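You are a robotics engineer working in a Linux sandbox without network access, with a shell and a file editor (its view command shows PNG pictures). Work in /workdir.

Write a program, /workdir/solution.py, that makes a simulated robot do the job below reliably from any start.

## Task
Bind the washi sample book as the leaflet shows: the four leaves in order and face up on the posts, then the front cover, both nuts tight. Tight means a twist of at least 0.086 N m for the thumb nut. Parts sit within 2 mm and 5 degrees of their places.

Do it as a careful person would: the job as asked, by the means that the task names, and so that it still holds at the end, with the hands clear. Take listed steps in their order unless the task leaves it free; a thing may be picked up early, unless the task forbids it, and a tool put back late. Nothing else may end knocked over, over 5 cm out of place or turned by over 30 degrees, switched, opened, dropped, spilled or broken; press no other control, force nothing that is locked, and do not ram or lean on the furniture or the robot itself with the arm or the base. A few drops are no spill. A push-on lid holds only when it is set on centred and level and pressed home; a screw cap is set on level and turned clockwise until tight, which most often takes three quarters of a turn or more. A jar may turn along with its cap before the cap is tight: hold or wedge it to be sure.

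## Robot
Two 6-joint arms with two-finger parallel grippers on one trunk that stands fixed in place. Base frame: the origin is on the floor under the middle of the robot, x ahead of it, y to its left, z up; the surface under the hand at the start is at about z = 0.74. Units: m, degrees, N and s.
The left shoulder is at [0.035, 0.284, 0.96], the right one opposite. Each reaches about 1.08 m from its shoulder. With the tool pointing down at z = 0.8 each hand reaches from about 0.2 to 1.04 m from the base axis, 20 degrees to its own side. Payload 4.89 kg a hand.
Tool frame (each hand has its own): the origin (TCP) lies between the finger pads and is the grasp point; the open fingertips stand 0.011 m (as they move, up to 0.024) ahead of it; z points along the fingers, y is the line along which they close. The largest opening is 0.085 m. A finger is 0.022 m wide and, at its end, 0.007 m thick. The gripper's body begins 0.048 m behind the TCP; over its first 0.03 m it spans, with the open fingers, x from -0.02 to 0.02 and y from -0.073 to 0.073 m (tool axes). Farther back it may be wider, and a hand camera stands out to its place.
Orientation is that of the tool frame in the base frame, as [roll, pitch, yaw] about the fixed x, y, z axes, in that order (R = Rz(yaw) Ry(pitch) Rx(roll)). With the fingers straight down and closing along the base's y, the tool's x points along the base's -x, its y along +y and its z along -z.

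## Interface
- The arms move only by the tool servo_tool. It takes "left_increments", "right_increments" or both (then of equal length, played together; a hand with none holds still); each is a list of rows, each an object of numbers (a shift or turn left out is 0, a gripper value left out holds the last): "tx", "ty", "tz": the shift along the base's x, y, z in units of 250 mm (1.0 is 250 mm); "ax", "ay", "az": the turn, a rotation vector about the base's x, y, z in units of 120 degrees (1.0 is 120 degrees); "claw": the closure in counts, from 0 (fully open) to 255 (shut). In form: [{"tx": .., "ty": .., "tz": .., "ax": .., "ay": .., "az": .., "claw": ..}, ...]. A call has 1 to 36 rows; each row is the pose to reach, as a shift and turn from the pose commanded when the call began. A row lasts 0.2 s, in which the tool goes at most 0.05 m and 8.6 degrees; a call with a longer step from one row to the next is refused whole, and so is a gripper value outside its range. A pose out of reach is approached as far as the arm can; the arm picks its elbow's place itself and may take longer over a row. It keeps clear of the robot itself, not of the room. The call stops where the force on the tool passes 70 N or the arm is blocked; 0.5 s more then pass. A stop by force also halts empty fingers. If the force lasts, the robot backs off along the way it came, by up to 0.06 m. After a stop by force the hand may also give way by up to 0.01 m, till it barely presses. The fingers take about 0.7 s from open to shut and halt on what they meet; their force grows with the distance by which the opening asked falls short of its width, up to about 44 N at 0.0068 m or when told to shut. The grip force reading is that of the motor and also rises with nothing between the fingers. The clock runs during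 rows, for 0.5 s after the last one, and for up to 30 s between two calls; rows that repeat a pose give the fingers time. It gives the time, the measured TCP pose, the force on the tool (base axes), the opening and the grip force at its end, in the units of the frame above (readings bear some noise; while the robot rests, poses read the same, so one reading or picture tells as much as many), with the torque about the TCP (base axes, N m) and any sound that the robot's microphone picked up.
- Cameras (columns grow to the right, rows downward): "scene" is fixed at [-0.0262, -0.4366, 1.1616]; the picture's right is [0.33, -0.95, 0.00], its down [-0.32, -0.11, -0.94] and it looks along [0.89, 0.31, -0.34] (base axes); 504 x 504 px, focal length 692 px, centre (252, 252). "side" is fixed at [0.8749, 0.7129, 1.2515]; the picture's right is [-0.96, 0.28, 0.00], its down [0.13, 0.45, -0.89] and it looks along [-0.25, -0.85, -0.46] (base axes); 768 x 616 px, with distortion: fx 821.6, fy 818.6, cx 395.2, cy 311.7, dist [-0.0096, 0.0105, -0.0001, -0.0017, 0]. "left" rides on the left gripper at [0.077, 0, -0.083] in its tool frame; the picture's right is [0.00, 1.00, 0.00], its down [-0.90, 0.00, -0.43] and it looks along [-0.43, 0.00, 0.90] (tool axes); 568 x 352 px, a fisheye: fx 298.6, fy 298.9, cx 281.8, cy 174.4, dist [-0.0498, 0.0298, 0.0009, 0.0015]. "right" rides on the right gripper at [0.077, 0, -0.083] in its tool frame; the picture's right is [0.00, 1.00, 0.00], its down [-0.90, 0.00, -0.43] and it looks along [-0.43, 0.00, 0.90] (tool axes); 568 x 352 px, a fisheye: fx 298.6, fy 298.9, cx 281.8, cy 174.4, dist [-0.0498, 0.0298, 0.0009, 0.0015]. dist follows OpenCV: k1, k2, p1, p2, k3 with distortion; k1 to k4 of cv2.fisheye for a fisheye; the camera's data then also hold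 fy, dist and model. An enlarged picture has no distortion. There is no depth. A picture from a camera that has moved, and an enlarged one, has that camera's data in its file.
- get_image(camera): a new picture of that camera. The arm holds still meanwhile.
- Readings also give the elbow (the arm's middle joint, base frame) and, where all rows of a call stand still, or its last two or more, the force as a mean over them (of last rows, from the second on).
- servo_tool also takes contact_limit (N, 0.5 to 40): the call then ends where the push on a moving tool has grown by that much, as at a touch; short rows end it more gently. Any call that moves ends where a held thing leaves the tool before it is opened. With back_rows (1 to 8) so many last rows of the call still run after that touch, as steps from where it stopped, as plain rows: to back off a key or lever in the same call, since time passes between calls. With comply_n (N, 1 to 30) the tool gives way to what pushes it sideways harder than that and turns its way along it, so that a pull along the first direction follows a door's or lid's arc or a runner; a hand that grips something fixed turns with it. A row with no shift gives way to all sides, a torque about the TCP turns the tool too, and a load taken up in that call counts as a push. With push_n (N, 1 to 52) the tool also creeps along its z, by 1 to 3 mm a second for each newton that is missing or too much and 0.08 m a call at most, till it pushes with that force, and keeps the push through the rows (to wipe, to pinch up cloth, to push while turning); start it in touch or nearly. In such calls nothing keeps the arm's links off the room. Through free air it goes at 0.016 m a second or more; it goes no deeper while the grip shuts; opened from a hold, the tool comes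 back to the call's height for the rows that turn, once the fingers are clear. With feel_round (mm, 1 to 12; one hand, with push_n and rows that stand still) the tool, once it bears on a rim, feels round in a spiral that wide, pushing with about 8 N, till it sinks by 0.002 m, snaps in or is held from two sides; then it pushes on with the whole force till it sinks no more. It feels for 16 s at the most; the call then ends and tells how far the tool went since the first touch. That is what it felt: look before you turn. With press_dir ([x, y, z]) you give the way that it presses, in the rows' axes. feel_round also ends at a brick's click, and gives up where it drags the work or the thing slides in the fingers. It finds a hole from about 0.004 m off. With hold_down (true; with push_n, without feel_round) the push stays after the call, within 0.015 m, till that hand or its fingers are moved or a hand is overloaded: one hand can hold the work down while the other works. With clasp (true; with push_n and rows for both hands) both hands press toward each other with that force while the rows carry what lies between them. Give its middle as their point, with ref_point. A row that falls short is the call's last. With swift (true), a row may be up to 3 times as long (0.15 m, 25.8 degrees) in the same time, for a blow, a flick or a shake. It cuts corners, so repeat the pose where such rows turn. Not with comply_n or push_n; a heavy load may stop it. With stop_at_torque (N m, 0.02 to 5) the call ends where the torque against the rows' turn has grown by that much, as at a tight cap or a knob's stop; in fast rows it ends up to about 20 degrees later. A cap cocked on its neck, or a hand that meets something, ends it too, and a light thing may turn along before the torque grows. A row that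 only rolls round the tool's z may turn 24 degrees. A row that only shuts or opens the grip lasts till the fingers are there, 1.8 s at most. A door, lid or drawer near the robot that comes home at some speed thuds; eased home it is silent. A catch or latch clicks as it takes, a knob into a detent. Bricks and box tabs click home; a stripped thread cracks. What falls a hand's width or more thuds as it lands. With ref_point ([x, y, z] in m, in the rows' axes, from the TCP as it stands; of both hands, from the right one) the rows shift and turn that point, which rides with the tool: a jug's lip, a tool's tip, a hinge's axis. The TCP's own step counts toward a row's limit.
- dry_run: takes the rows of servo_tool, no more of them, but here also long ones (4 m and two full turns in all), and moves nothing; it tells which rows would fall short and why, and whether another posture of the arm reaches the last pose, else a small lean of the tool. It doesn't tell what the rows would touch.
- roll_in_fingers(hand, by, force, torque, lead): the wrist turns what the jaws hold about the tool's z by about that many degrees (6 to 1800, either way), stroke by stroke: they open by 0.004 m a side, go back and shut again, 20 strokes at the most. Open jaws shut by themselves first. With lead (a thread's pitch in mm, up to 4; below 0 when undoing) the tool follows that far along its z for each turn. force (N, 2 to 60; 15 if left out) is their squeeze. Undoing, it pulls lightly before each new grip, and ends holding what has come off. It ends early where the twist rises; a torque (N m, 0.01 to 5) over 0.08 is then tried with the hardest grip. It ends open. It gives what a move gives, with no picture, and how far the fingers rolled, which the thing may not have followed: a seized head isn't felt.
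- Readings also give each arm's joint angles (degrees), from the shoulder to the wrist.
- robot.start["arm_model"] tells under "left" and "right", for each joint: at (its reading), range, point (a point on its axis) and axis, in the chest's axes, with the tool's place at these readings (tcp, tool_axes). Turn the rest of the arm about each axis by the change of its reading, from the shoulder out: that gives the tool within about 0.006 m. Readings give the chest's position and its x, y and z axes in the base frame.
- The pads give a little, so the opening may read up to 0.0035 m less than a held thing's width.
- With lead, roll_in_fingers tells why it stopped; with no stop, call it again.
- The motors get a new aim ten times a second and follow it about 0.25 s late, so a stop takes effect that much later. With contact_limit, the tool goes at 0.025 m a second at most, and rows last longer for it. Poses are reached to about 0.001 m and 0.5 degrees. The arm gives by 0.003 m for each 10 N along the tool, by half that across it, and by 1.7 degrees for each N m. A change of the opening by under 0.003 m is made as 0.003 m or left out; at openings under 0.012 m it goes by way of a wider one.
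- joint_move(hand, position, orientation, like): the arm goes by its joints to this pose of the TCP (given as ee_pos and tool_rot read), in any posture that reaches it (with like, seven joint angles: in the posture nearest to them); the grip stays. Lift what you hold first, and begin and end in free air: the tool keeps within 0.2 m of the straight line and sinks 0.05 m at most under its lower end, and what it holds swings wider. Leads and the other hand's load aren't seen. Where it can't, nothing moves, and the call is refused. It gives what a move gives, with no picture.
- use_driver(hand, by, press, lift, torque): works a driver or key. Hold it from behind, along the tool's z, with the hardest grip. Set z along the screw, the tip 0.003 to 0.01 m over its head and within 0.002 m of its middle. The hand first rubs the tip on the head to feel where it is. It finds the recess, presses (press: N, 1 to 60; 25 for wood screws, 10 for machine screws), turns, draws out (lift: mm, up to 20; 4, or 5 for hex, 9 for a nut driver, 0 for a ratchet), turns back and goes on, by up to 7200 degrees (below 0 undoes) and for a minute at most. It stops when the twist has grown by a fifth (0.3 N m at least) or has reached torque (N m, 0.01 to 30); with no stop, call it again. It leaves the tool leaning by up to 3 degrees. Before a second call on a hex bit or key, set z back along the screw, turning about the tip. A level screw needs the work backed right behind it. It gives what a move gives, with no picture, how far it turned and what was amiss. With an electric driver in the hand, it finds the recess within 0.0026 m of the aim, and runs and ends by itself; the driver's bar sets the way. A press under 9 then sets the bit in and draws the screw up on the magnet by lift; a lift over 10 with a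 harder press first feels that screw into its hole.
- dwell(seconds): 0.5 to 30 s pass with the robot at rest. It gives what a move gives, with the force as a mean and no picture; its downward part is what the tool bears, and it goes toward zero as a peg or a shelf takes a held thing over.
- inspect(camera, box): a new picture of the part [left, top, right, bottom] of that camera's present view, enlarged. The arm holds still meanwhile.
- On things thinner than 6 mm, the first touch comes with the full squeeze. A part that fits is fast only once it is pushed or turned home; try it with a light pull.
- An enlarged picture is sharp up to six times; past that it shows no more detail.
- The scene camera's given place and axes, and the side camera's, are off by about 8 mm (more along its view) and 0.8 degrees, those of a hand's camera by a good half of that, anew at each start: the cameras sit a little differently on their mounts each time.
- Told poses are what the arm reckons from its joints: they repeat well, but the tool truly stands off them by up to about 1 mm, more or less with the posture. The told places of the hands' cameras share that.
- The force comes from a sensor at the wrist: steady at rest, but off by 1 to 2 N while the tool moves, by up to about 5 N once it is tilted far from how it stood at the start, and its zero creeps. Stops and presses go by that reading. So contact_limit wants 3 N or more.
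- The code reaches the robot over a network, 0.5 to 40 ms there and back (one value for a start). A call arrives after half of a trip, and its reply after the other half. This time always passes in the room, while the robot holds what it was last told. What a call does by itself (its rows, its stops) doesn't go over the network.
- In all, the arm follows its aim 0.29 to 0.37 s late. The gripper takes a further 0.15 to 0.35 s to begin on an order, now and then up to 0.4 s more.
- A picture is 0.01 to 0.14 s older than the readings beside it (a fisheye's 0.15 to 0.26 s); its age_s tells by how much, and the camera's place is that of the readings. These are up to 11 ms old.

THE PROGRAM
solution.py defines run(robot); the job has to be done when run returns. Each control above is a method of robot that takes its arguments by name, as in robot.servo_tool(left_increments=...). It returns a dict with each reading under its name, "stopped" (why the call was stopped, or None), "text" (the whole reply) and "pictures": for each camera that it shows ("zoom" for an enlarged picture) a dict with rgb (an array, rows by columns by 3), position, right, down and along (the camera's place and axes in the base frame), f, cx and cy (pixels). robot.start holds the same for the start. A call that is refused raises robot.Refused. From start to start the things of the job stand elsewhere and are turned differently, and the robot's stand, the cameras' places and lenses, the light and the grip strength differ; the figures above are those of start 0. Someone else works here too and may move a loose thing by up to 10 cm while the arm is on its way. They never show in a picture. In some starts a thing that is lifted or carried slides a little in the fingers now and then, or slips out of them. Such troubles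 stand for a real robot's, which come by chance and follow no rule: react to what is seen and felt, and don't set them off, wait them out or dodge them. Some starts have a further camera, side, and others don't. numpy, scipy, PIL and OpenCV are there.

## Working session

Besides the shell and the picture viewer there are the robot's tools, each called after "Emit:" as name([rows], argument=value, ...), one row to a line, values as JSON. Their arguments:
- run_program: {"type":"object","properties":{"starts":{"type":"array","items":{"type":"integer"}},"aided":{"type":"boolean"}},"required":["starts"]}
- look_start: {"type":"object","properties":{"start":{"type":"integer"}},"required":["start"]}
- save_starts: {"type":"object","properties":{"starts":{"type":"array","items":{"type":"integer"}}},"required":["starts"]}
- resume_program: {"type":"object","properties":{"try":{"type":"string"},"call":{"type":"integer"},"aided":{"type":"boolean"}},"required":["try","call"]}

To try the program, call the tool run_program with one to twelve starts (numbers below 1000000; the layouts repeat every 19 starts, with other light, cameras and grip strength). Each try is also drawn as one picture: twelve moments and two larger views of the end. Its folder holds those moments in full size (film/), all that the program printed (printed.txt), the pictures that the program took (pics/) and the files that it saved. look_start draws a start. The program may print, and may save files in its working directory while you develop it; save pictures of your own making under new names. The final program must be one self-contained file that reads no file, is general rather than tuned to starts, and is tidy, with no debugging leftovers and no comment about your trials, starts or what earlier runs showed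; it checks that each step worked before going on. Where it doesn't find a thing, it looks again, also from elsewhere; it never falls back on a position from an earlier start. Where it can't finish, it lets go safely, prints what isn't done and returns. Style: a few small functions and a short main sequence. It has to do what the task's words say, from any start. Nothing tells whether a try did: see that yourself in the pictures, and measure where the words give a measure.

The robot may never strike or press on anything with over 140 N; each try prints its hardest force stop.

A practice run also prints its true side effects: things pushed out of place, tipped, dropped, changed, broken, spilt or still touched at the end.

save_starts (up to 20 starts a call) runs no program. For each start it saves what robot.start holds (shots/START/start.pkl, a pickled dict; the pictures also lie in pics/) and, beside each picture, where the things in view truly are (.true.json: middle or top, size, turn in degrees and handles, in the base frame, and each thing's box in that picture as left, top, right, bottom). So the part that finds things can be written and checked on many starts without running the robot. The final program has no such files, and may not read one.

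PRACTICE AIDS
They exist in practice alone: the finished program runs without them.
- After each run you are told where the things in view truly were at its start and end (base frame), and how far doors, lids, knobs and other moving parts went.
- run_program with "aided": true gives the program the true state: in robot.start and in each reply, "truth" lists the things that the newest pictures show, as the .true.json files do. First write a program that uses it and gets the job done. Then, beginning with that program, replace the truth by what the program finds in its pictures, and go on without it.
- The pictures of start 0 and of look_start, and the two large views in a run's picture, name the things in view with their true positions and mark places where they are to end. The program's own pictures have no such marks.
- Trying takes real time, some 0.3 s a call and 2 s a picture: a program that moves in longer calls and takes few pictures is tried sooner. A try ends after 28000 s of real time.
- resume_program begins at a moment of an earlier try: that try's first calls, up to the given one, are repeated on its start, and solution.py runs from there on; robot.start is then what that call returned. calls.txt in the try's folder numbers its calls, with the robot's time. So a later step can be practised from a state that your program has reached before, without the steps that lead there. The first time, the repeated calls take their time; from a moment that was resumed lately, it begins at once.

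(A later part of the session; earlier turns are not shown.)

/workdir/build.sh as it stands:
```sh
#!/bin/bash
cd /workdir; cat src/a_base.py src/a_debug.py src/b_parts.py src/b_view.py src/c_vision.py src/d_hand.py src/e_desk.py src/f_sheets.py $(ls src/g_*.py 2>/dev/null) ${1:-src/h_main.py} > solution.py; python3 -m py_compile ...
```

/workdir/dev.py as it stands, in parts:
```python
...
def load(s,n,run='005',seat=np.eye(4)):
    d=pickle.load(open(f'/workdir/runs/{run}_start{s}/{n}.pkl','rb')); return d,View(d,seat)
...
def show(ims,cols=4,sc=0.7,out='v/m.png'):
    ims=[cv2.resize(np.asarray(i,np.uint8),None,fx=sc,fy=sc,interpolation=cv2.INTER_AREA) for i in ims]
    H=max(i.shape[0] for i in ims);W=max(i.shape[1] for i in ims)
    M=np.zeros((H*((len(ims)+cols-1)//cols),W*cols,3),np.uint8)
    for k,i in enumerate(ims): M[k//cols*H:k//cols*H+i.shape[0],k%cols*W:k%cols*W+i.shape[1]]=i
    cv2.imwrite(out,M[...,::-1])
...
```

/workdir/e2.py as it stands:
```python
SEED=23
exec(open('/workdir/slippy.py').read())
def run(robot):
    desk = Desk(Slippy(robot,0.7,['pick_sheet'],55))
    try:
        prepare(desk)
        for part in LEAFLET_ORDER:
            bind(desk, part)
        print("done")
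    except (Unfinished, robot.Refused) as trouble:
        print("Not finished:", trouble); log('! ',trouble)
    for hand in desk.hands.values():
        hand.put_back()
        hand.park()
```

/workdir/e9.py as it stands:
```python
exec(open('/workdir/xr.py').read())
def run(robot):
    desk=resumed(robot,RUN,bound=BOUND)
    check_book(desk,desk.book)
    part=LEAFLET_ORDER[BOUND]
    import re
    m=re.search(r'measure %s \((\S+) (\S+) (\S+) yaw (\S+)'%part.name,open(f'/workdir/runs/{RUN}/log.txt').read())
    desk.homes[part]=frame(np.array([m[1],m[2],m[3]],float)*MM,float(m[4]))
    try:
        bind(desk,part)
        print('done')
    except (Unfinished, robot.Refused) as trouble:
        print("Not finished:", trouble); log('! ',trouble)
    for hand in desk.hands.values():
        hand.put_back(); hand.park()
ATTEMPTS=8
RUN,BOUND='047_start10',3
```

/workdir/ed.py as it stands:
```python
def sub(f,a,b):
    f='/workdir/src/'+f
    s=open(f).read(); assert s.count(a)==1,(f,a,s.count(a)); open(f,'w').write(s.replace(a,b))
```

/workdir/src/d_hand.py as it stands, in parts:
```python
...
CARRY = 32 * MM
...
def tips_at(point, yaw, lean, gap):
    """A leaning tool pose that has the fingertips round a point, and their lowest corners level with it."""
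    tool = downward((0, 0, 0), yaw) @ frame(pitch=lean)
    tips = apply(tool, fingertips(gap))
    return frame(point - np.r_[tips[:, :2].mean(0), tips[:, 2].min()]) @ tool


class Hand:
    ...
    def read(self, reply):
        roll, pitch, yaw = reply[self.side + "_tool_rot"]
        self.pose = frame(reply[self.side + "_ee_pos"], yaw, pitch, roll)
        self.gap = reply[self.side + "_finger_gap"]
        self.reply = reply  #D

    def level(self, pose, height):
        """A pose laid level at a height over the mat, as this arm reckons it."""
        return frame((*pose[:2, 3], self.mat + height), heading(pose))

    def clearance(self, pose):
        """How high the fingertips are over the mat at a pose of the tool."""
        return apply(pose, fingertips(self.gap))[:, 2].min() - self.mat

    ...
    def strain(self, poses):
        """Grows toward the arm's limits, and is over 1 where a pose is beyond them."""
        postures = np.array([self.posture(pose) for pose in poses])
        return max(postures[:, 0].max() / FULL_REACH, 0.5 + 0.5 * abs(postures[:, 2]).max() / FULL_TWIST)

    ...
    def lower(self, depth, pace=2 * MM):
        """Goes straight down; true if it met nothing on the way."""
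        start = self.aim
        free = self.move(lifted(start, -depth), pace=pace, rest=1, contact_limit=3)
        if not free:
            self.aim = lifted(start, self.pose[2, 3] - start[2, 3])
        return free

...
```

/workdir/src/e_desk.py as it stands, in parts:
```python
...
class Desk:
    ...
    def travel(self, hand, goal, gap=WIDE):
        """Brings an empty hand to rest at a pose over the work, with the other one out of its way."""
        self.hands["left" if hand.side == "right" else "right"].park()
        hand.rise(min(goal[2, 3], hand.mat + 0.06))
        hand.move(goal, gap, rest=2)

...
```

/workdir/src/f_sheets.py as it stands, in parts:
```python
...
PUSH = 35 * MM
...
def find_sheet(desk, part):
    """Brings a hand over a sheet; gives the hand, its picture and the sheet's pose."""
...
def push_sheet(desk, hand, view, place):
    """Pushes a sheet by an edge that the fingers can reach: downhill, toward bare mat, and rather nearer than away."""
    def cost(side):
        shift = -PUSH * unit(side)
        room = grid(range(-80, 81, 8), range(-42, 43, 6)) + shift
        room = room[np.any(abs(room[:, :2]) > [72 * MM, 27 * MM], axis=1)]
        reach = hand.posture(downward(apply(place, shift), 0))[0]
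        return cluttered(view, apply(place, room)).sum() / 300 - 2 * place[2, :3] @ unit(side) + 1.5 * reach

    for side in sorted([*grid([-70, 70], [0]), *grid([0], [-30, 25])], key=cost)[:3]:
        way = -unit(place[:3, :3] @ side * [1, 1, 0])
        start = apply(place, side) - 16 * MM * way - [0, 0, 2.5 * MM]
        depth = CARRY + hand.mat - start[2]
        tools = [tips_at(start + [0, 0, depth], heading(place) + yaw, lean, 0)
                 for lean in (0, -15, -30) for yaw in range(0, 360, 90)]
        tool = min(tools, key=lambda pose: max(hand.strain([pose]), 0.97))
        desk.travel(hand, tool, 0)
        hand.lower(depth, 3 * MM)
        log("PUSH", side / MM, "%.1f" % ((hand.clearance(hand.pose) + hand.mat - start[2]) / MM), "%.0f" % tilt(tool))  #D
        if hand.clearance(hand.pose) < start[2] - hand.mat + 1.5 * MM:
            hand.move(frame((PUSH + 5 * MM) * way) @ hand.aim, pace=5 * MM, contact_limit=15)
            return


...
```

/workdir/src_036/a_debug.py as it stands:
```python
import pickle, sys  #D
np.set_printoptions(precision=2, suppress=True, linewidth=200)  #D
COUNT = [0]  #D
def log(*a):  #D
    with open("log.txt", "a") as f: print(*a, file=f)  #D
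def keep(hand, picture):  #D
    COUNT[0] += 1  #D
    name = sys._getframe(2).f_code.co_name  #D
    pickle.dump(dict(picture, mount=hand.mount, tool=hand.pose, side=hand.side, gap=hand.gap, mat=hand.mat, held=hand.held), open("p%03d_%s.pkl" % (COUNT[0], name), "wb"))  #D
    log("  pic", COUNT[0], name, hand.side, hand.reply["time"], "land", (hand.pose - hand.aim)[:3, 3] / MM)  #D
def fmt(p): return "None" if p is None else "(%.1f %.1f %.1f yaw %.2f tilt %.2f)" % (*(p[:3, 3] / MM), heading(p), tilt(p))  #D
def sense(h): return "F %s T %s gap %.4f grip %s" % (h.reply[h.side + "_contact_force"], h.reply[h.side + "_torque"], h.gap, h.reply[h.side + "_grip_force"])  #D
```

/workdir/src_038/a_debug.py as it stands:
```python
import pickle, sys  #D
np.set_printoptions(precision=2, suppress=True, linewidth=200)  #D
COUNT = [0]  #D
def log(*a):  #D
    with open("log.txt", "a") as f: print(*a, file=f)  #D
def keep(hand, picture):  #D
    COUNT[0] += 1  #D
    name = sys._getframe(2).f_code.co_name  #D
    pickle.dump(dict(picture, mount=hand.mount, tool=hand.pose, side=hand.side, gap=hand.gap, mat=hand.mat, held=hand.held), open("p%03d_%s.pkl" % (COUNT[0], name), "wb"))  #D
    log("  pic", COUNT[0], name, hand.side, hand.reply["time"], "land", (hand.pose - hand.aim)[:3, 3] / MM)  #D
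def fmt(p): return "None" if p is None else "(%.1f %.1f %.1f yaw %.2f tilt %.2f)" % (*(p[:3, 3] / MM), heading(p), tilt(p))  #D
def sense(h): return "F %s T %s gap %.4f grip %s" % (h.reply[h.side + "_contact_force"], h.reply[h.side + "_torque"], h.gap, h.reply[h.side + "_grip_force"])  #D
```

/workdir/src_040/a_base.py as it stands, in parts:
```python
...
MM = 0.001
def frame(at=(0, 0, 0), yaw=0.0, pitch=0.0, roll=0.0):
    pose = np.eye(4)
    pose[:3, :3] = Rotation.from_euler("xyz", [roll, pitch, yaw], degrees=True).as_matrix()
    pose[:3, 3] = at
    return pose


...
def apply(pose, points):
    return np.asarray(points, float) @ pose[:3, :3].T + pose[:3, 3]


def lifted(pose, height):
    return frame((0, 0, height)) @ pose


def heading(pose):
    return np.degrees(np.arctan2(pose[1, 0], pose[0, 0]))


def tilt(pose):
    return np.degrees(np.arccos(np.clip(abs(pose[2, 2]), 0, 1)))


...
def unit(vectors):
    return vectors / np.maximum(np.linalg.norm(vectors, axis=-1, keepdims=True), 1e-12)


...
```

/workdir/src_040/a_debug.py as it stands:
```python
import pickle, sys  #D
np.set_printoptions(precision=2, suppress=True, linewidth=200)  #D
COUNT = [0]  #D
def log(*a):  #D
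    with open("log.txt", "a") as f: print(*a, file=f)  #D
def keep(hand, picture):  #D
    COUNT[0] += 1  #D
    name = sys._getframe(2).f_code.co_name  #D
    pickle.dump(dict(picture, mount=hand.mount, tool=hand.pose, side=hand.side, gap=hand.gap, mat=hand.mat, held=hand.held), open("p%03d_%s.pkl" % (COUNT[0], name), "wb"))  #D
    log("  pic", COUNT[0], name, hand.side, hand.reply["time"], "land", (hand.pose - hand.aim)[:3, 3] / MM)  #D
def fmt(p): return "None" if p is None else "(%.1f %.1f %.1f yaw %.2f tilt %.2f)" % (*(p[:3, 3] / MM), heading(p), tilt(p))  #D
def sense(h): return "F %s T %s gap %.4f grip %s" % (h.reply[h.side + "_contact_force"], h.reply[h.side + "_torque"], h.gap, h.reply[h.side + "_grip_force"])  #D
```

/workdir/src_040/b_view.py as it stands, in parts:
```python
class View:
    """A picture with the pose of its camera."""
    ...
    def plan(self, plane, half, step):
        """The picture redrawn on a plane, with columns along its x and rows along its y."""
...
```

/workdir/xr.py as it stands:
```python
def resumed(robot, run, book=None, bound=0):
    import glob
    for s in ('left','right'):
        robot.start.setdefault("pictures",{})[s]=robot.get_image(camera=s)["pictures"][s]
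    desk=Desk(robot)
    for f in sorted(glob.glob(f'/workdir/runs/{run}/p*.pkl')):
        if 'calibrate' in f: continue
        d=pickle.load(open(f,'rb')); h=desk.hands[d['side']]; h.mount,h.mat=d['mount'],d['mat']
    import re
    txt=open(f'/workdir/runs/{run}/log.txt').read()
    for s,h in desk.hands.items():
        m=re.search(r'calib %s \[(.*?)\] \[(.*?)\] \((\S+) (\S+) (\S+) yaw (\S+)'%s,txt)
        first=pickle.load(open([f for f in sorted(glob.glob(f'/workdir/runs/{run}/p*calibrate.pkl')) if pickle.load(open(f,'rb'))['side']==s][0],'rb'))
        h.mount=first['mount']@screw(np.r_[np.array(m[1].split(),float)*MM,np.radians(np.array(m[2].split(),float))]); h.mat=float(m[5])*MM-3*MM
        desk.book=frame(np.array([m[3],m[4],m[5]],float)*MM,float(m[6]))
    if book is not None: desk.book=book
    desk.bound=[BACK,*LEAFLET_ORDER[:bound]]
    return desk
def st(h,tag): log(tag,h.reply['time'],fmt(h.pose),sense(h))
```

```bash
cd /workdir && ./st.sh 048_start10; sed -i "s/^RUN,BOUND=.*/RUN,BOUND='047_start19',3/" e9.py; ./build.sh e9.py
```

```text
== 048_start10
| pink l180/18@52 MISS PUSH0.,25.,0.,0.3,0 R | pink l180/18@52 MISS PUSH0.,25.,0.,0.7,0 R | pink l180/18@52 SLIP@419.9 MISS ROOM4.1 R | pink l180/18@13 R low7.9
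1236 solution.py
```

Emit:
resume_program(try="047_start19", call=131)

```text
start 19: the program ran to its end; ended at 726 s after 186 calls; force stops 0; side effects: none; picture: runs/049_start19/film.png
truly, at the start (base frame, m): back cover middle [0.761, -0.013, 0.758], turned 112.0 degrees; blue sample leaf middle [0.883, 0.059, 0.763], turned -134.0 degrees; green sample leaf middle [0.633, -0.3, 0.763], turned -139.0 degrees; yellow sample leaf middle [0.946, -0.005, 0.763], turned -138.0 degrees; pink sample leaf middle [0.821, 0.124, 0.763], turned -133.0 degrees; front cover middle [0.573, -0.238, 0.763], turned -134.0 degrees; thumb nut middle [0.543, -0.142, 0.753], turned -136.0 degrees; thumb nut middle [0.496, -0.188, 0.753], turned -136.0 degrees; short leaf rest middle [0.605, -0.271, 0.755], turned -136.0 degrees; sample book leaflet middle [0.846, -0.359, 0.873], turned -131.0 degrees; black work mat middle [0.704, -0.064, 0.744], turned -136.0 degrees
truly, at the end (base frame, m): back cover middle [0.754, -0.017, 0.758], turned 118.0 degrees; blue sample leaf middle [0.754, -0.018, 0.752], turned 118.0 degrees; green sample leaf middle [0.755, -0.017, 0.754], turned 118.0 degrees; yellow sample leaf middle [0.754, -0.018, 0.756], turned 118.0 degrees; pink sample leaf middle [0.754, -0.017, 0.758], turned 118.0 degrees; front cover middle [0.573, -0.238, 0.763], turned -134.0 degrees; thumb nut middle [0.543, -0.142, 0.753], turned -136.0 degrees; thumb nut middle [0.496, -0.188, 0.753], turned -136.0 degrees; short leaf rest middle [0.605, -0.271, 0.755], turned -136.0 degrees
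done
```

```bash
cd /workdir && ./st.sh 049_start19; grep -v "^  *\(measure\|pic\|post\|aim\)" runs/048_start10/log.txt | cut -c1-210 | head -50; ls runs/048_start10 runs/049_start19 | grep pkl | tr '\n' ' '
```

```text
== 049_start19
| pink l180/18@0 MISS ROOM12.0 R | pink l180/18@0 MISS PUSH0.,25.,0.,-0.4,0 R | pink l180/18@0 MISS ROOM9.6 R | pink l180/18@0 MISS PUSH0.,25.,0.,2.0,0 PUSH-70.,0.,0.,-0.2,15 R | pink l0/-18@-13 MISS ROOM7.5 R | pink l0/-18@52 MISS PUSH-70.,0.,0.,0.0,15 R | pink l180/18@52 MISS ROOM3.5 R | pink l180/18@26 low11.5
  book (677.6 9.5 750.7 yaw 6.82 tilt 0.00) -> (678.0 9.7 751.3 yaw 6.77 tilt 0.00)
mat (642.9 21.2 748.1 yaw 45.00 tilt 0.00)
spot pink leaf [('(514.0 -160.4 759.1 yaw -130.00 tilt 0.00)', 0.64), ('(689.3 -26.6 759.1 yaw -10.00 tilt 0.00)', 0.58), ('(678.0 12.2 759.1 yaw 10.00 tilt 0.00)', 0.5)]
mat (642.9 21.2 747.7 yaw 45.00 tilt 0.00)
spot pink leaf [('(517.8 -159.1 758.7 yaw -135.00 tilt 0.00)', 0.65), ('(688.8 -29.5 758.7 yaw -10.00 tilt 0.00)', 0.6), ('(675.6 8.7 758.7 yaw 10.00 tilt 0.00)', 0.5)]
mat (642.9 21.2 748.1 yaw 45.00 tilt 0.00)
spot pink leaf [('(688.8 -29.5 759.1 yaw -10.00 tilt 0.00)', 0.61), ('(675.6 8.7 759.1 yaw 10.00 tilt 0.00)', 0.5)]
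preplan pink leaf left 180 0 0 0.87 [0 0 0 0 0 0 0 0 0 0 0]
on stack? (8.9 -40.4 -0.7 yaw -16.82 tilt 8.81)
plan pink leaf left 180 18 52 3.62 [1.7  1.88 0.7  0.54 0.5  0.5  0.6  0.6  0.56 0.44 0.17]
   STOP left 305.1 stopped in row 9 (left hand): the force on the tool changed by as much as was asked; the commanded pose now li off [-0.81  0.05  6.2 ] F [0.2, -2.6, 0.5] T [0.34, 0.02, -0.11] gap 0.0573 grip
gripped sheet -3.0 F [0.6, -2.1, 2.6] T [0.41, 0.06, -0.13] gap 0.0468 grip 1.2
PUSH [ 0. 25.  0.] 0.3 0
RECOVER
  book (678.0 9.7 751.3 yaw 6.77 tilt 0.00) -> (677.0 7.7 750.9 yaw 5.55 tilt 0.00)
mat (642.9 21.2 747.7 yaw 45.00 tilt 0.00)
spot pink leaf [('(517.8 -154.9 758.7 yaw 45.00 tilt 0.00)', 0.65), ('(684.9 -65.8 758.7 yaw 180.00 tilt 0.00)', 0.5)]
mat (642.9 21.2 748.1 yaw 45.00 tilt 0.00)
spot pink leaf [('(689.0 -37.0 759.1 yaw -5.00 tilt 0.00)', 0.56), ('(676.8 12.1 759.1 yaw 5.00 tilt 0.00)', 0.56)]
mat (642.9 21.2 747.7 yaw 45.00 tilt 0.00)
spot pink leaf [('(685.8 -39.8 758.7 yaw -5.00 tilt 0.00)', 0.63), ('(675.6 8.7 758.7 yaw 10.00 tilt 0.00)', 0.53)]
preplan pink leaf left 180 0 0 0.87 [0 0 0 0 0 0 0 0 0 0 0]
on stack? (6.5 -48.7 -1.9 yaw -11.95 tilt 9.75)
plan pink leaf left 180 18 52 3.41 [0.7  0.86 0.7  0.64 0.6  0.6  0.6  0.51 0.44 0.37 0.17]
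   STOP left 362.5 stopped in row 10 (left hand): the force on the tool changed by as much as was asked; the commanded pose now l off [-0.55  0.09  3.59] F [0.0, -2.5, 0.5] T [0.32, 0.0, -0.09] gap 0.0573 grip 
gripped sheet -2.8 F [1.0, -0.9, 2.8] T [0.3, 0.04, -0.09] gap 0.0468 grip 1.0
PUSH [ 0. 25.  0.] 0.7 0
RECOVER
  book (677.0 7.7 750.9 yaw 5.55 tilt 0.00) -> (677.4 7.6 751.0 yaw 5.70 tilt 0.00)
mat (642.9 21.2 748.1 yaw 45.00 tilt 0.00)
spot pink leaf [('(514.0 -160.4 759.1 yaw -130.00 tilt 0.00)', 0.65), ('(685.8 -39.8 759.1 yaw -5.00 tilt 0.00)', 0.58), ('(676.8 12.1 759.1 yaw 5.00 tilt 0.00)', 0.58)]
mat (642.9 21.2 747.7 yaw 45.00 tilt 0.00)
spot pink leaf [('(517.8 -159.1 758.7 yaw -135.00 tilt 0.00)', 0.65), ('(682.3 -45.5 758.7 yaw -5.00 tilt 0.00)', 0.64), ('(674.1 8.9 758.7 yaw 5.00 tilt 0.00)', 0.57)]
preplan pink leaf left 180 0 0 0.87 [0 0 0 0 0 0 0 0 0 0 0]
on stack? (4.6 -52.0 -2.8 yaw -11.51 tilt 11.49)
plan pink leaf left 180 18 52 4.05 [0.74 0.83 0.74 0.64 0.6  0.6  0.6  0.51 0.49 0.47 0.33]
   STOP left 418.2 stopped in row 11 (left hand): the force on the tool changed by as much as was asked; the commanded pose now l off [-0.48 -0.17  3.57] F [0.7, -2.5, 0.5] T [0.34, 0.08, -0.12] gap 0.0564 grip
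   STOP left 419.9 stopped in row 2 (left hand): the held thing left the tool; the commanded pose is now the measured one off [-0.28  0.53  2.5 ] F [0.8, -2.2, -0.8] T [0.32, 0.16, -0.1] gap 0.0459 grip 0.1
gripped sheet -3.5 F [0.8, -2.2, -0.8] T [0.32, 0.16, -0.1] gap 0.0459 grip 0.1
   STOP left 426.5 stopped in row 7 (left hand): the force on the tool changed by as much as was asked; the commanded pose now li off [0.2  0.1  2.59] F [0.7, -2.2, 0.9] T [0.29, 0.1, -0.1] gap 0.0301 grip 0.0
ROOM 4.1
RECOVER
  book (677.4 7.6 751.0 yaw 5.70 tilt 0.00) -> (676.7 9.5 751.2 yaw 6.82 tilt 0.00)
mat (642.9 21.2 748.1 yaw 45.00 tilt 0.00)
spot pink leaf [('(677.0 -51.8 759.1 yaw -20.00 tilt 0.00)', 0.71), ('(674.1 8.9 759.1 yaw 5.00 tilt 0.00)', 0.62)]
preplan pink leaf left 180 0 0 0.87 [0 0 0 0 0 0 0 0 0 0 0]
on stack? (-3.7 -61.6 -2.5 yaw -29.63 tilt 7.90)
plan pink leaf left 180 18 13 2.15 [0.97 0.88 0.71 0.62 0.51 0.33 0.14 0.1  0.1  0.1  0.1 ]
gripped sheet -0.2 F [0.1, -2.1, 2.7] T [0.28, 0.07, -0.09] gap 0.0496 grip 10.5
RECOVER
p001_check_book.pkl p002_survey.pkl p003_survey.pkl p004_survey.pkl p005_find_sheet.pkl p006_check_book.pkl p007_survey.pkl p008_survey.pkl p009_survey.pkl p010_find_sheet.pkl p011_check_book.pkl p012_survey.pkl p013_survey.pkl p014_find_sheet.pkl p015_check_book.pkl p016_survey.pkl p017_find_sheet.pkl p018_check_book.pkl p019_survey.pkl p020_find_sheet.pkl p021_thread_sheet.pkl p022_see_bound.pkl p001_check_book.pkl p002_survey.pkl p003_survey.pkl p004_survey.pkl p005_find_sheet.pkl p006_check_book.pkl p007_survey.pkl p008_survey.pkl p009_survey.pkl p010_find_sheet.pkl p011_check_book.pkl p012_survey.pkl p013_survey.pkl p014_survey.pkl p015_find_sheet.pkl p016_check_book.pkl p017_survey.pkl p018_survey.pkl p019_survey.pkl p020_find_sheet.pkl p021_check_book.pkl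 p022_survey.pkl p023_find_sheet.pkl p024_check_book.pkl p025_survey.pkl p026_find_sheet.pkl p027_check_book.pkl p028_survey.pkl p029_find_sheet.pkl p030_check_book.pkl p031_survey.pkl p032_survey.pkl p033_find_sheet.pkl p034_thread_sheet.pkl p035_see_bound.pkl 
```

```bash
cd /workdir && python3 - <<'E'
from ed import sub
sub('f_sheets.py','''        start = apply(place, side) - 16 * MM * way - [0, 0, 2.5 * MM]
        depth = CARRY + hand.mat - start[2]
        tools = [tips_at(start + [0, 0, depth], heading(place) + yaw, lean, 0)
                 for lean in (0, -15, -30) for yaw in range(0, 360, 90)]
        tool = min(tools, key=lambda pose: max(hand.strain([pose]), 0.97))
        desk.travel(hand, tool, 0)
        hand.lower(depth, 3 * MM)
        log("PUSH", side / MM, "%.1f" % ((hand.clearance(hand.pose) + hand.mat - start[2]) / MM), "%.0f" % tilt(tool))  #D
        if hand.clearance(hand.pose) < start[2] - hand.mat + 1.5 * MM:
''','''        heights = apply(place, [side, side - PUSH * unit(side)])[:, 2] - hand.mat
        start = hand.level(frame(apply(place, side) - 16 * MM * way), CARRY)[:3, 3]
        tools = [tips_at(start, heading(place) + yaw, lean, 0) for lean in (0, -15, -30) for yaw in range(0, 360, 90)]
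        tool = min(tools, key=lambda pose: max(hand.strain([pose]), 0.97))
        desk.travel(hand, tool, 0)
        if not hand.lower(CARRY - heights.min() + 2.5 * MM, 3 * MM):
            hand.aim = lifted(hand.aim, 0.5 * MM)
        log("PUSH", side / MM, "%.1f" % ((hand.clearance(hand.pose) - heights[0]) / MM), "%.0f" % tilt(tool))  #D
        if hand.clearance(hand.pose) < heights[0] - 1 * MM:
''')
E
sed -n '/^def push_sheet/,/^def thread/p' src/f_sheets.py
```

```text
def push_sheet(desk, hand, view, place):
    """Pushes a sheet by an edge that the fingers can reach: downhill, toward bare mat, and rather nearer than away."""
    def cost(side):
        shift = -PUSH * unit(side)
        room = grid(range(-80, 81, 8), range(-42, 43, 6)) + shift
        room = room[np.any(abs(room[:, :2]) > [72 * MM, 27 * MM], axis=1)]
        reach = hand.posture(downward(apply(place, shift), 0))[0]
        return cluttered(view, apply(place, room)).sum() / 300 - 2 * place[2, :3] @ unit(side) + 1.5 * reach

    for side in sorted([*grid([-70, 70], [0]), *grid([0], [-30, 25])], key=cost)[:3]:
        way = -unit(place[:3, :3] @ side * [1, 1, 0])
        heights = apply(place, [side, side - PUSH * unit(side)])[:, 2] - hand.mat
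        start = hand.level(frame(apply(place, side) - 16 * MM * way), CARRY)[:3, 3]
        tools = [tips_at(start, heading(place) + yaw, lean, 0) for lean in (0, -15, -30) for yaw in range(0, 360, 90)]
        tool = min(tools, key=lambda pose: max(hand.strain([pose]), 0.97))
        desk.travel(hand, tool, 0)
        if not hand.lower(CARRY - heights.min() + 2.5 * MM, 3 * MM):
            hand.aim = lifted(hand.aim, 0.5 * MM)
        log("PUSH", side / MM, "%.1f" % ((hand.clearance(hand.pose) - heights[0]) / MM), "%.0f" % tilt(tool))  #D
        if hand.clearance(hand.pose) < heights[0] - 1 * MM:
            hand.move(frame((PUSH + 5 * MM) * way) @ hand.aim, pace=5 * MM, contact_limit=15)
            return


def thread_sheet(desk, hand, part):
```

```bash
cd /workdir && ./build.sh e9.py; tail -1 solution.py
```

```text
1236 solution.py
RUN,BOUND='047_start19',3
```

Emit:
resume_program(try="047_start19", call=131)

```text
start 19: the program ran to its end; ended at 578 s after 125 calls; force stops 0; side effects: none; picture: runs/050_start19/film.png
truly, at the start (base frame, m): back cover middle [0.761, -0.013, 0.758], turned 112.0 degrees; blue sample leaf middle [0.883, 0.059, 0.763], turned -134.0 degrees; green sample leaf middle [0.633, -0.3, 0.763], turned -139.0 degrees; yellow sample leaf middle [0.946, -0.005, 0.763], turned -138.0 degrees; pink sample leaf middle [0.821, 0.124, 0.763], turned -133.0 degrees; front cover middle [0.573, -0.238, 0.763], turned -134.0 degrees; thumb nut middle [0.543, -0.142, 0.753], turned -136.0 degrees; thumb nut middle [0.496, -0.188, 0.753], turned -136.0 degrees; short leaf rest middle [0.605, -0.271, 0.755], turned -136.0 degrees; sample book leaflet middle [0.846, -0.359, 0.873], turned -131.0 degrees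; black work mat middle [0.704, -0.064, 0.744], turned -136.0 degrees
truly, at the end (base frame, m): back cover middle [0.755, -0.014, 0.758], turned 110.0 degrees; blue sample leaf middle [0.755, -0.015, 0.752], turned 110.0 degrees; green sample leaf middle [0.755, -0.015, 0.754], turned 109.0 degrees; yellow sample leaf middle [0.755, -0.015, 0.756], turned 109.0 degrees; pink sample leaf middle [0.756, -0.014, 0.758], turned 110.0 degrees; front cover middle [0.573, -0.238, 0.763], turned -134.0 degrees; thumb nut middle [0.543, -0.142, 0.753], turned -136.0 degrees; thumb nut middle [0.496, -0.188, 0.753], turned -136.0 degrees; short leaf rest middle [0.605, -0.271, 0.755], turned -136.0 degrees
done
```

```bash
cd /workdir && ./st.sh 050_start19; grep "on stack\|PUSH\|ROOM\|STOP" runs/050_start19/log.txt | cut -c1-170; python3 - <<'E'
exec(open('dev.py').read())
ims=[]
for f in sorted(glob.glob('runs/050_start19/p*find_sheet.pkl')):
    d=pickle.load(open(f,'rb')); v=View(d,d['tool']@d['mount'])
    ims.append(np.clip(v.plan(frame((.78,0,.755)),0.12,0.0007),0,255))
show(ims,5,0.8)
E
```

```text
== 050_start19
| pink l180/18@0 MISS ROOM12.1 R | pink l180/18@0 MISS PUSH0.,25.,0.,-3.4,0 R | pink l180/18@0 MISS ROOM8.8 R | pink l180/18@-13 MISS PUSH0.,25.,0.,-0.1,0 PUSH70.,0.,0.,-2.7,0 R | pink l0/-18@-13 low11.1
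on stack? (2.8 -43.5 -2.0 yaw 2.59 tilt 12.83)
   STOP left 320.4 stopped in row 8 (left hand): the force on the tool changed by as much as was asked; the commanded pose now li off [0.14 0.22 9.06] F [0.2, 0.7, 0.7] T
   STOP left 328.5 stopped in row 6 (left hand): the force on the tool changed by as much as was asked; the commanded pose now li off [ 0.44  0.72 11.37] F [-0.1, 0.5, 1.
ROOM 12.1
on stack? (2.6 -49.1 -3.7 yaw 0.86 tilt 10.89)
   STOP left 390.1 stopped in row 8 (left hand): the force on the tool changed by as much as was asked; the commanded pose now li off [0.09 0.08 9.88] F [-0.4, 0.5, 0.6] 
   STOP left 404.1 stopped in row 12 (left hand): the force on the tool changed by as much as was asked; the commanded pose now l off [0.03 0.03 5.69] F [-0.1, 0.3, 1.1] 
PUSH [ 0. 25.  0.] -3.4 0
on stack? (3.3 -56.0 -4.0 yaw 4.18 tilt 9.53)
   STOP left 446.8 stopped in row 8 (left hand): the force on the tool changed by as much as was asked; the commanded pose now li off [0.03 0.59 9.52] F [0.0, 0.1, 0.6] T
   STOP left 455.1 stopped in row 7 (left hand): the force on the tool changed by as much as was asked; the commanded pose now li off [0.03 0.19 7.31] F [-0.1, 0.2, 0.3] 
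ROOM 8.8
on stack? (2.5 -60.3 -5.4 yaw 5.34 tilt 7.18)
   STOP left 498.3 stopped in row 9 (left hand): the force on the tool changed by as much as was asked; the commanded pose now li off [0.24 0.8  9.63] F [-0.5, 0.0, 0.8] 
   STOP left 512.3 stopped in row 12 (left hand): the force on the tool changed by as much as was asked; the commanded pose now l off [0.28 0.39 6.75] F [-0.5, 0.3, 1.3] 
PUSH [ 0. 25.  0.] -0.1 0
PUSH [70.  0.  0.] -2.7 0
on stack? (-15.1 -68.9 -9.1 yaw 9.27 tilt 0.00)
   STOP left 551.4 stopped in row 11 (left hand): the force on the tool changed by as much as was asked; the commanded pose now l off [-0.02  0.41  2.23] F [-0.2, -0.1, 0
on stack? (-0.1 -0.1 0.7 yaw -0.61 tilt 0.00)
```

View /workdir/v/m.png

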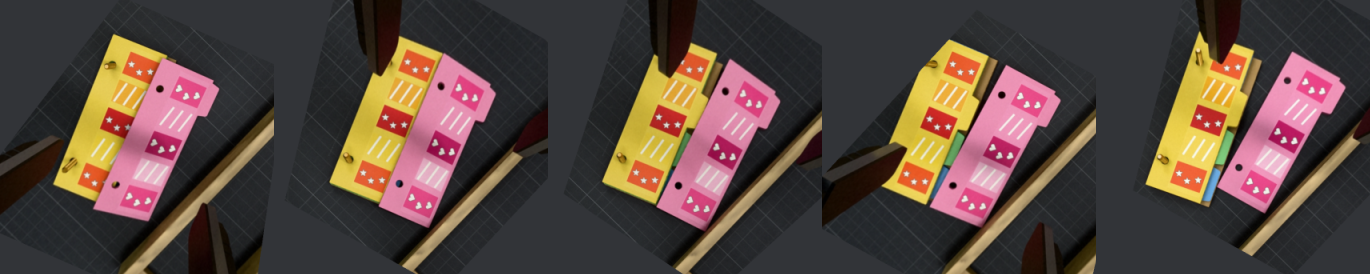

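```bash
cd /workdir && cp -r src src_050 && sed -i 's/^SEED=.*/SEED=37/' e2.py && ./build.sh e2.py
```

```text
1233 solution.py
```

Emit:
run_program(starts=[2,3,4,5,6,8,9,11,15,17,18,20])

```text
start 2: the program ran to its end; ended at 601 s after 253 calls; force stops 0; side effects: none; picture: runs/051_start2/film.png
truly, at the start (base frame, m): back cover middle [0.646, 0.006, 0.758], turned -7.0 degrees; blue sample leaf middle [0.814, 0.126, 0.763], turned -133.0 degrees; green sample leaf middle [0.57, -0.238, 0.763], turned -138.0 degrees; yellow sample leaf middle [0.878, 0.063, 0.763], turned -137.0 degrees; pink sample leaf middle [0.75, 0.19, 0.763], turned -132.0 degrees; front cover middle [0.509, -0.177, 0.763], turned -133.0 degrees; thumb nut middle [0.478, -0.065, 0.753], turned 26.0 degrees; thumb nut middle [0.448, -0.105, 0.753], turned 162.0 degrees; long leaf rest middle [0.817, 0.124, 0.755], turned -135.0 degrees; short leaf rest middle [0.541, -0.209, 0.755], turned -135.0 degrees; black work mat middle [0.636, 0.0, 0.744], turned -135.0 degrees; sample book leaflet middle [0.841, -0.241, 0.873], turned -138.0 degrees
truly, at the end (base frame, m): back cover middle [0.789, 0.122, 0.758], turned 17.0 degrees; blue sample leaf middle [0.789, 0.122, 0.752], turned 17.0 degrees; green sample leaf middle [0.789, 0.122, 0.754], turned 17.0 degrees; yellow sample leaf middle [0.789, 0.121, 0.756], turned 17.0 degrees; pink sample leaf middle [0.849, 0.17, 0.777], turned -53.0 degrees; front cover middle [0.509, -0.177, 0.763], turned -133.0 degrees; thumb nut middle [0.478, -0.065, 0.753], turned 26.0 degrees; thumb nut middle [0.448, -0.105, 0.753], turned 162.0 degrees; short leaf rest middle [0.541, -0.209, 0.755], turned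 -135.0 degrees
Not finished: the pink leaf was not found

start 3: the program ran to its end; ended at 497 s after 230 calls; force stops 0; side effects: none; picture: runs/051_start3/film.png
truly, at the start (base frame, m): back cover middle [0.763, -0.043, 0.758], turned 167.0 degrees; blue sample leaf middle [0.885, 0.056, 0.763], turned -133.0 degrees; green sample leaf middle [0.641, -0.308, 0.763], turned -138.0 degrees; yellow sample leaf middle [0.948, -0.008, 0.763], turned -137.0 degrees; pink sample leaf middle [0.821, 0.119, 0.763], turned -132.0 degrees; front cover middle [0.58, -0.248, 0.763], turned -133.0 degrees; thumb nut middle [0.526, -0.17, 0.753], turned -83.0 degrees; thumb nut middle [0.499, -0.221, 0.753], turned 133.0 degrees; short leaf rest middle [0.612, -0.279, 0.755], turned -135.0 degrees; black work mat middle [0.707, -0.071, 0.744], turned -135.0 degrees; long leaf rest middle [0.887, 0.053, 0.755], turned -135.0 degrees; sample book leaflet middle [0.916, -0.318, 0.873], turned -139.0 degrees
truly, at the end (base frame, m): back cover middle [0.762, -0.05, 0.758], turned 171.0 degrees; blue sample leaf middle [0.762, -0.051, 0.752], turned 171.0 degrees; green sample leaf middle [0.762, -0.05, 0.754], turned 171.0 degrees; yellow sample leaf middle [0.762, -0.05, 0.756], turned 171.0 degrees; pink sample leaf middle [0.762, -0.05, 0.758], turned 171.0 degrees; front cover middle [0.761, -0.053, 0.76], turned 171.0 degrees; thumb nut middle [0.526, -0.17, 0.753], turned -83.0 degrees; thumb nut middle [0.499, -0.221, 0.753], turned 133.0 degrees; short leaf rest middle [0.606, -0.283, 0.755], turned -134.0 degrees
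done

start 4: the program ran to its end; ended at 282 s after 129 calls; force stops 0; side effects: none; picture: runs/051_start4/film.png
truly, at the start (base frame, m): back cover middle [0.738, 0.021, 0.758], turned -4.0 degrees; blue sample leaf middle [0.889, 0.151, 0.763], turned -133.0 degrees; green sample leaf middle [0.646, -0.214, 0.763], turned -138.0 degrees; yellow sample leaf middle [0.953, 0.088, 0.763], turned -137.0 degrees; pink sample leaf middle [0.825, 0.214, 0.763], turned -132.0 degrees; front cover middle [0.585, -0.153, 0.763], turned -133.0 degrees; thumb nut middle [0.559, -0.032, 0.753], turned 105.0 degrees; thumb nut middle [0.507, -0.104, 0.753], turned -135.0 degrees; short leaf rest middle [0.617, -0.185, 0.755], turned -135.0 degrees; sample book leaflet middle [0.948, -0.227, 0.873], turned -138.0 degrees; black work mat middle [0.712, 0.024, 0.744], turned -135.0 degrees; long leaf rest middle [0.892, 0.148, 0.755], turned -135.0 degrees
truly, at the end (base frame, m): back cover middle [0.738, 0.021, 0.758], turned -4.0 degrees; blue sample leaf middle [0.739, 0.022, 0.752], turned -4.0 degrees; green sample leaf middle [0.738, 0.021, 0.754], turned -4.0 degrees; yellow sample leaf middle [0.738, 0.022, 0.756], turned -4.0 degrees; pink sample leaf middle [0.738, 0.022, 0.758], turned -4.0 degrees; front cover middle [0.739, 0.026, 0.76], turned -4.0 degrees; thumb nut middle [0.559, -0.032, 0.753], turned 105.0 degrees; thumb nut middle [0.507, -0.104, 0.753], turned -135.0 degrees; short leaf rest middle [0.617, -0.185, 0.755], turned -135.0 degrees
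done

start 5: the program ran to its end; ended at 438 s after 201 calls; force stops 0; side effects: none; picture: runs/051_start5/film.png
truly, at the start (base frame, m): back cover middle [0.683, 0.024, 0.758], turned -135.0 degrees; blue sample leaf middle [0.849, 0.162, 0.763], turned -133.0 degrees; green sample leaf middle [0.605, -0.202, 0.763], turned -138.0 degrees; yellow sample leaf middle [0.913, 0.098, 0.763], turned -137.0 degrees; pink sample leaf middle [0.785, 0.225, 0.763], turned -132.0 degrees; front cover middle [0.544, -0.142, 0.763], turned -133.0 degrees; thumb nut middle [0.513, -0.02, 0.753], turned 43.0 degrees; thumb nut middle [0.467, -0.092, 0.753], turned -135.0 degrees; short leaf rest middle [0.576, -0.173, 0.755], turned -135.0 degrees; long leaf rest middle [0.852, 0.159, 0.755], turned -135.0 degrees; sample book leaflet middle [0.85, -0.244, 0.873], turned -136.0 degrees; black work mat middle [0.672, 0.035, 0.744], turned -135.0 degrees
truly, at the end (base frame, m): back cover middle [0.683, 0.024, 0.758], turned -136.0 degrees; blue sample leaf middle [0.684, 0.024, 0.752], turned -136.0 degrees; green sample leaf middle [0.684, 0.024, 0.754], turned -135.0 degrees; yellow sample leaf middle [0.683, 0.024, 0.756], turned -136.0 degrees; pink sample leaf middle [0.682, 0.024, 0.758], turned -136.0 degrees; front cover middle [0.685, 0.021, 0.76], turned -135.0 degrees; thumb nut middle [0.513, -0.02, 0.753], turned 43.0 degrees; thumb nut middle [0.467, -0.092, 0.753], turned -135.0 degrees; short leaf rest middle [0.576, -0.173, 0.755], turned -135.0 degrees
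done

start 6: the program ran to its end; ended at 492 s after 232 calls; force stops 0; side effects: none; picture: runs/051_start6/film.png
truly, at the start (base frame, m): back cover middle [0.661, -0.075, 0.758], turned -154.0 degrees; blue sample leaf middle [0.814, 0.056, 0.763], turned -133.0 degrees; green sample leaf middle [0.57, -0.308, 0.763], turned -138.0 degrees; yellow sample leaf middle [0.878, -0.008, 0.763], turned -137.0 degrees; pink sample leaf middle [0.75, 0.119, 0.763], turned -132.0 degrees; front cover middle [0.509, -0.248, 0.763], turned -133.0 degrees; thumb nut middle [0.46, -0.154, 0.753], turned -83.0 degrees; thumb nut middle [0.431, -0.198, 0.753], turned -135.0 degrees; sample book leaflet middle [0.836, -0.287, 0.873], turned -135.0 degrees; short leaf rest middle [0.541, -0.279, 0.755], turned -135.0 degrees; black work mat middle [0.636, -0.071, 0.744], turned -135.0 degrees; long leaf rest middle [0.817, 0.053, 0.755], turned -135.0 degrees
truly, at the end (base frame, m): back cover middle [0.662, -0.078, 0.758], turned -155.0 degrees; blue sample leaf middle [0.663, -0.078, 0.752], turned -155.0 degrees; green sample leaf middle [0.663, -0.078, 0.754], turned -155.0 degrees; yellow sample leaf middle [0.662, -0.077, 0.756], turned -154.0 degrees; pink sample leaf middle [0.663, -0.078, 0.758], turned -155.0 degrees; front cover middle [0.663, -0.082, 0.76], turned -155.0 degrees; thumb nut middle [0.46, -0.154, 0.753], turned -83.0 degrees; thumb nut middle [0.431, -0.198, 0.753], turned -135.0 degrees; short leaf rest middle [0.541, -0.279, 0.755], turned -135.0 degrees
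done

start 8: the program ran to its end; ended at 348 s after 169 calls; force stops 0; side effects: none; picture: runs/051_start8/film.png
truly, at the start (base frame, m): back cover middle [0.672, 0.024, 0.758], turned -134.0 degrees; blue sample leaf middle [0.836, 0.165, 0.763], turned -132.0 degrees; green sample leaf middle [0.598, -0.203, 0.763], turned -137.0 degrees; yellow sample leaf middle [0.9, 0.102, 0.763], turned -136.0 degrees; pink sample leaf middle [0.771, 0.227, 0.763], turned -131.0 degrees; front cover middle [0.536, -0.144, 0.763], turned -132.0 degrees; thumb nut middle [0.484, -0.041, 0.753], turned 134.0 degrees; thumb nut middle [0.461, -0.076, 0.753], turned 98.0 degrees; short leaf rest middle [0.569, -0.175, 0.755], turned -134.0 degrees; sample book leaflet middle [0.894, -0.165, 0.873], turned -133.0 degrees; long leaf rest middle [0.839, 0.162, 0.755], turned -134.0 degrees; black work mat middle [0.66, 0.035, 0.744], turned -134.0 degrees
truly, at the end (base frame, m): back cover middle [0.672, 0.024, 0.758], turned -134.0 degrees; blue sample leaf middle [0.672, 0.024, 0.752], turned -134.0 degrees; green sample leaf middle [0.672, 0.024, 0.754], turned -134.0 degrees; yellow sample leaf middle [0.672, 0.024, 0.756], turned -134.0 degrees; pink sample leaf middle [0.672, 0.025, 0.758], turned -134.0 degrees; front cover middle [0.675, 0.021, 0.76], turned -134.0 degrees; thumb nut middle [0.484, -0.041, 0.753], turned 134.0 degrees; thumb nut middle [0.461, -0.076, 0.753], turned 98.0 degrees; short leaf rest middle [0.569, -0.175, 0.755], turned -134.0 degrees
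done

start 9: the program ran to its end; ended at 396 s after 188 calls; force stops 0; side effects: none; picture: runs/051_start9/film.png
truly, at the start (base frame, m): back cover middle [0.639, -0.011, 0.758], turned -134.0 degrees; blue sample leaf middle [0.803, 0.129, 0.763], turned -132.0 degrees; green sample leaf middle [0.565, -0.239, 0.763], turned -137.0 degrees; yellow sample leaf middle [0.868, 0.067, 0.763], turned -136.0 degrees; pink sample leaf middle [0.738, 0.192, 0.763], turned -131.0 degrees; front cover middle [0.503, -0.179, 0.763], turned -132.0 degrees; thumb nut middle [0.47, -0.084, 0.753], turned -134.0 degrees; thumb nut middle [0.425, -0.131, 0.753], turned -134.0 degrees; short leaf rest middle [0.536, -0.211, 0.755], turned -134.0 degrees; black work mat middle [0.628, 0.0, 0.744], turned -134.0 degrees; sample book leaflet middle [0.9, -0.188, 0.873], turned -129.0 degrees; long leaf rest middle [0.806, 0.127, 0.755], turned -134.0 degrees
truly, at the end (base frame, m): back cover middle [0.639, -0.012, 0.758], turned -134.0 degrees; blue sample leaf middle [0.64, -0.011, 0.752], turned -134.0 degrees; green sample leaf middle [0.639, -0.013, 0.754], turned -134.0 degrees; yellow sample leaf middle [0.639, -0.012, 0.756], turned -134.0 degrees; pink sample leaf middle [0.64, -0.011, 0.758], turned -134.0 degrees; front cover middle [0.642, -0.014, 0.76], turned -134.0 degrees; thumb nut middle [0.47, -0.084, 0.753], turned -134.0 degrees; thumb nut middle [0.425, -0.131, 0.753], turned -134.0 degrees; short leaf rest middle [0.536, -0.211, 0.755], turned -134.0 degrees
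done

start 11: the program ran to its end; ended at 541 s after 246 calls; force stops 0; side effects: none; picture: runs/051_start11/film.png
truly, at the start (base frame, m): back cover middle [0.649, -0.058, 0.758], turned 138.0 degrees; blue sample leaf middle [0.786, 0.037, 0.763], turned -134.0 degrees; green sample leaf middle [0.537, -0.324, 0.763], turned -139.0 degrees; yellow sample leaf middle [0.849, -0.028, 0.763], turned -138.0 degrees; pink sample leaf middle [0.723, 0.101, 0.763], turned -133.0 degrees; front cover middle [0.477, -0.263, 0.763], turned -134.0 degrees; thumb nut middle [0.447, -0.167, 0.753], turned -136.0 degrees; thumb nut middle [0.422, -0.202, 0.753], turned 35.0 degrees; short leaf rest middle [0.509, -0.295, 0.755], turned -136.0 degrees; black work mat middle [0.607, -0.088, 0.744], turned -136.0 degrees; long leaf rest middle [0.789, 0.034, 0.755], turned -136.0 degrees; sample book leaflet middle [0.903, -0.264, 0.873], turned -144.0 degrees
truly, at the end (base frame, m): back cover middle [0.649, -0.059, 0.758], turned 138.0 degrees; blue sample leaf middle [0.649, -0.06, 0.752], turned 138.0 degrees; green sample leaf middle [0.649, -0.058, 0.754], turned 138.0 degrees; yellow sample leaf middle [0.65, -0.059, 0.756], turned 139.0 degrees; pink sample leaf middle [0.649, -0.059, 0.758], turned 138.0 degrees; front cover middle [0.647, -0.062, 0.76], turned 138.0 degrees; thumb nut middle [0.447, -0.167, 0.753], turned -136.0 degrees; thumb nut middle [0.422, -0.202, 0.753], turned 35.0 degrees; short leaf rest middle [0.509, -0.295, 0.755], turned -136.0 degrees
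done

start 15: the program ran to its end; ended at 330 s after 157 calls; force stops 0; side effects: none; picture: runs/051_start15/film.png
truly, at the start (base frame, m): back cover middle [0.655, 0.007, 0.758], turned -135.0 degrees; blue sample leaf middle [0.82, 0.145, 0.763], turned -133.0 degrees; green sample leaf middle [0.578, -0.219, 0.763], turned -138.0 degrees; yellow sample leaf middle [0.884, 0.082, 0.763], turned -137.0 degrees; pink sample leaf middle [0.756, 0.209, 0.763], turned -132.0 degrees; front cover middle [0.517, -0.159, 0.763], turned -133.0 degrees; thumb nut middle [0.484, -0.064, 0.753], turned -135.0 degrees; thumb nut middle [0.46, -0.111, 0.753], turned -136.0 degrees; short leaf rest middle [0.549, -0.191, 0.755], turned -135.0 degrees; sample book leaflet middle [0.917, -0.172, 0.873], turned -129.0 degrees; black work mat middle [0.643, 0.018, 0.744], turned -135.0 degrees; long leaf rest middle [0.823, 0.143, 0.755], turned -135.0 degrees
truly, at the end (base frame, m): back cover middle [0.655, 0.007, 0.758], turned -135.0 degrees; blue sample leaf middle [0.654, 0.006, 0.752], turned -135.0 degrees; green sample leaf middle [0.655, 0.008, 0.754], turned -135.0 degrees; yellow sample leaf middle [0.654, 0.007, 0.756], turned -134.0 degrees; pink sample leaf middle [0.654, 0.008, 0.758], turned -135.0 degrees; front cover middle [0.657, 0.005, 0.76], turned -135.0 degrees; thumb nut middle [0.484, -0.064, 0.753], turned -135.0 degrees; thumb nut middle [0.46, -0.111, 0.753], turned -136.0 degrees; short leaf rest middle [0.549, -0.191, 0.755], turned -135.0 degrees
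done

start 17: the program ran to its end; ended at 360 s after 155 calls; force stops 0; side effects: none; picture: runs/051_start17/film.png
truly, at the start (base frame, m): back cover middle [0.709, 0.031, 0.758], turned -125.0 degrees; blue sample leaf middle [0.849, 0.162, 0.763], turned -133.0 degrees; green sample leaf middle [0.605, -0.202, 0.763], turned -138.0 degrees; yellow sample leaf middle [0.913, 0.098, 0.763], turned -137.0 degrees; pink sample leaf middle [0.785, 0.225, 0.763], turned -132.0 degrees; front cover middle [0.544, -0.141, 0.763], turned -133.0 degrees; thumb nut middle [0.513, -0.046, 0.753], turned -135.0 degrees; thumb nut middle [0.484, -0.094, 0.753], turned -73.0 degrees; short leaf rest middle [0.576, -0.173, 0.755], turned -135.0 degrees; black work mat middle [0.672, 0.035, 0.744], turned -135.0 degrees; sample book leaflet middle [0.899, -0.157, 0.873], turned -133.0 degrees; long leaf rest middle [0.852, 0.159, 0.755], turned -135.0 degrees
truly, at the end (base frame, m): back cover middle [0.709, 0.031, 0.758], turned -125.0 degrees; blue sample leaf middle [0.709, 0.03, 0.752], turned -125.0 degrees; green sample leaf middle [0.709, 0.031, 0.754], turned -125.0 degrees; yellow sample leaf middle [0.708, 0.031, 0.756], turned -125.0 degrees; pink sample leaf middle [0.709, 0.031, 0.758], turned -125.0 degrees; front cover middle [0.712, 0.028, 0.76], turned -125.0 degrees; thumb nut middle [0.513, -0.046, 0.753], turned -135.0 degrees; thumb nut middle [0.484, -0.094, 0.753], turned -73.0 degrees; short leaf rest middle [0.576, -0.173, 0.755], turned -135.0 degrees
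done

start 18: the program ran to its end; ended at 640 s after 283 calls; force stops 0; side effects: none; picture: runs/051_start18/film.png
truly, at the start (base frame, m): back cover middle [0.686, -0.029, 0.758], turned 16.0 degrees; blue sample leaf middle [0.849, 0.091, 0.763], turned -133.0 degrees; green sample leaf middle [0.605, -0.273, 0.763], turned -138.0 degrees; yellow sample leaf middle [0.913, 0.027, 0.763], turned -137.0 degrees; pink sample leaf middle [0.785, 0.155, 0.763], turned -132.0 degrees; front cover middle [0.544, -0.212, 0.763], turned -133.0 degrees; thumb nut middle [0.513, -0.117, 0.753], turned -135.0 degrees; thumb nut middle [0.473, -0.131, 0.753], turned -115.0 degrees; black work mat middle [0.672, -0.035, 0.744], turned -135.0 degrees; long leaf rest middle [0.852, 0.088, 0.755], turned -135.0 degrees; short leaf rest middle [0.576, -0.244, 0.755], turned -135.0 degrees
truly, at the end (base frame, m): back cover middle [0.683, -0.015, 0.758], turned 8.0 degrees; blue sample leaf middle [0.683, -0.015, 0.752], turned 8.0 degrees; green sample leaf middle [0.684, -0.015, 0.754], turned 8.0 degrees; yellow sample leaf middle [0.683, -0.016, 0.756], turned 8.0 degrees; pink sample leaf middle [0.684, -0.015, 0.758], turned 8.0 degrees; front cover middle [0.682, -0.011, 0.76], turned 9.0 degrees; thumb nut middle [0.513, -0.117, 0.753], turned -135.0 degrees; thumb nut middle [0.473, -0.131, 0.753], turned -115.0 degrees; short leaf rest middle [0.576, -0.244, 0.755], turned -135.0 degrees
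done

start 20: the program ran to its end; ended at 299 s after 151 calls; force stops 0; side effects: none; picture: runs/051_start20/film.png
truly, at the start (base frame, m): back cover middle [0.682, 0.044, 0.758], turned -109.0 degrees; blue sample leaf middle [0.857, 0.178, 0.763], turned -133.0 degrees; green sample leaf middle [0.612, -0.186, 0.763], turned -138.0 degrees; yellow sample leaf middle [0.92, 0.114, 0.763], turned -137.0 degrees; pink sample leaf middle [0.793, 0.241, 0.763], turned -132.0 degrees; front cover middle [0.552, -0.125, 0.763], turned -133.0 degrees; thumb nut middle [0.502, -0.029, 0.753], turned -131.0 degrees; thumb nut middle [0.459, -0.086, 0.753], turned -31.0 degrees; sample book leaflet middle [0.832, -0.239, 0.873], turned -135.0 degrees; short leaf rest middle [0.583, -0.157, 0.755], turned -135.0 degrees; black work mat middle [0.679, 0.051, 0.744], turned -135.0 degrees; long leaf rest middle [0.86, 0.175, 0.755], turned -135.0 degrees
truly, at the end (base frame, m): back cover middle [0.683, 0.044, 0.758], turned -109.0 degrees; blue sample leaf middle [0.683, 0.043, 0.752], turned -108.0 degrees; green sample leaf middle [0.683, 0.044, 0.754], turned -108.0 degrees; yellow sample leaf middle [0.683, 0.044, 0.756], turned -109.0 degrees; pink sample leaf middle [0.683, 0.044, 0.758], turned -109.0 degrees; front cover middle [0.687, 0.043, 0.76], turned -109.0 degrees; thumb nut middle [0.502, -0.029, 0.753], turned -131.0 degrees; thumb nut middle [0.459, -0.086, 0.753], turned -31.0 degrees; short leaf rest middle [0.583, -0.157, 0.755], turned -135.0 degrees
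done
```

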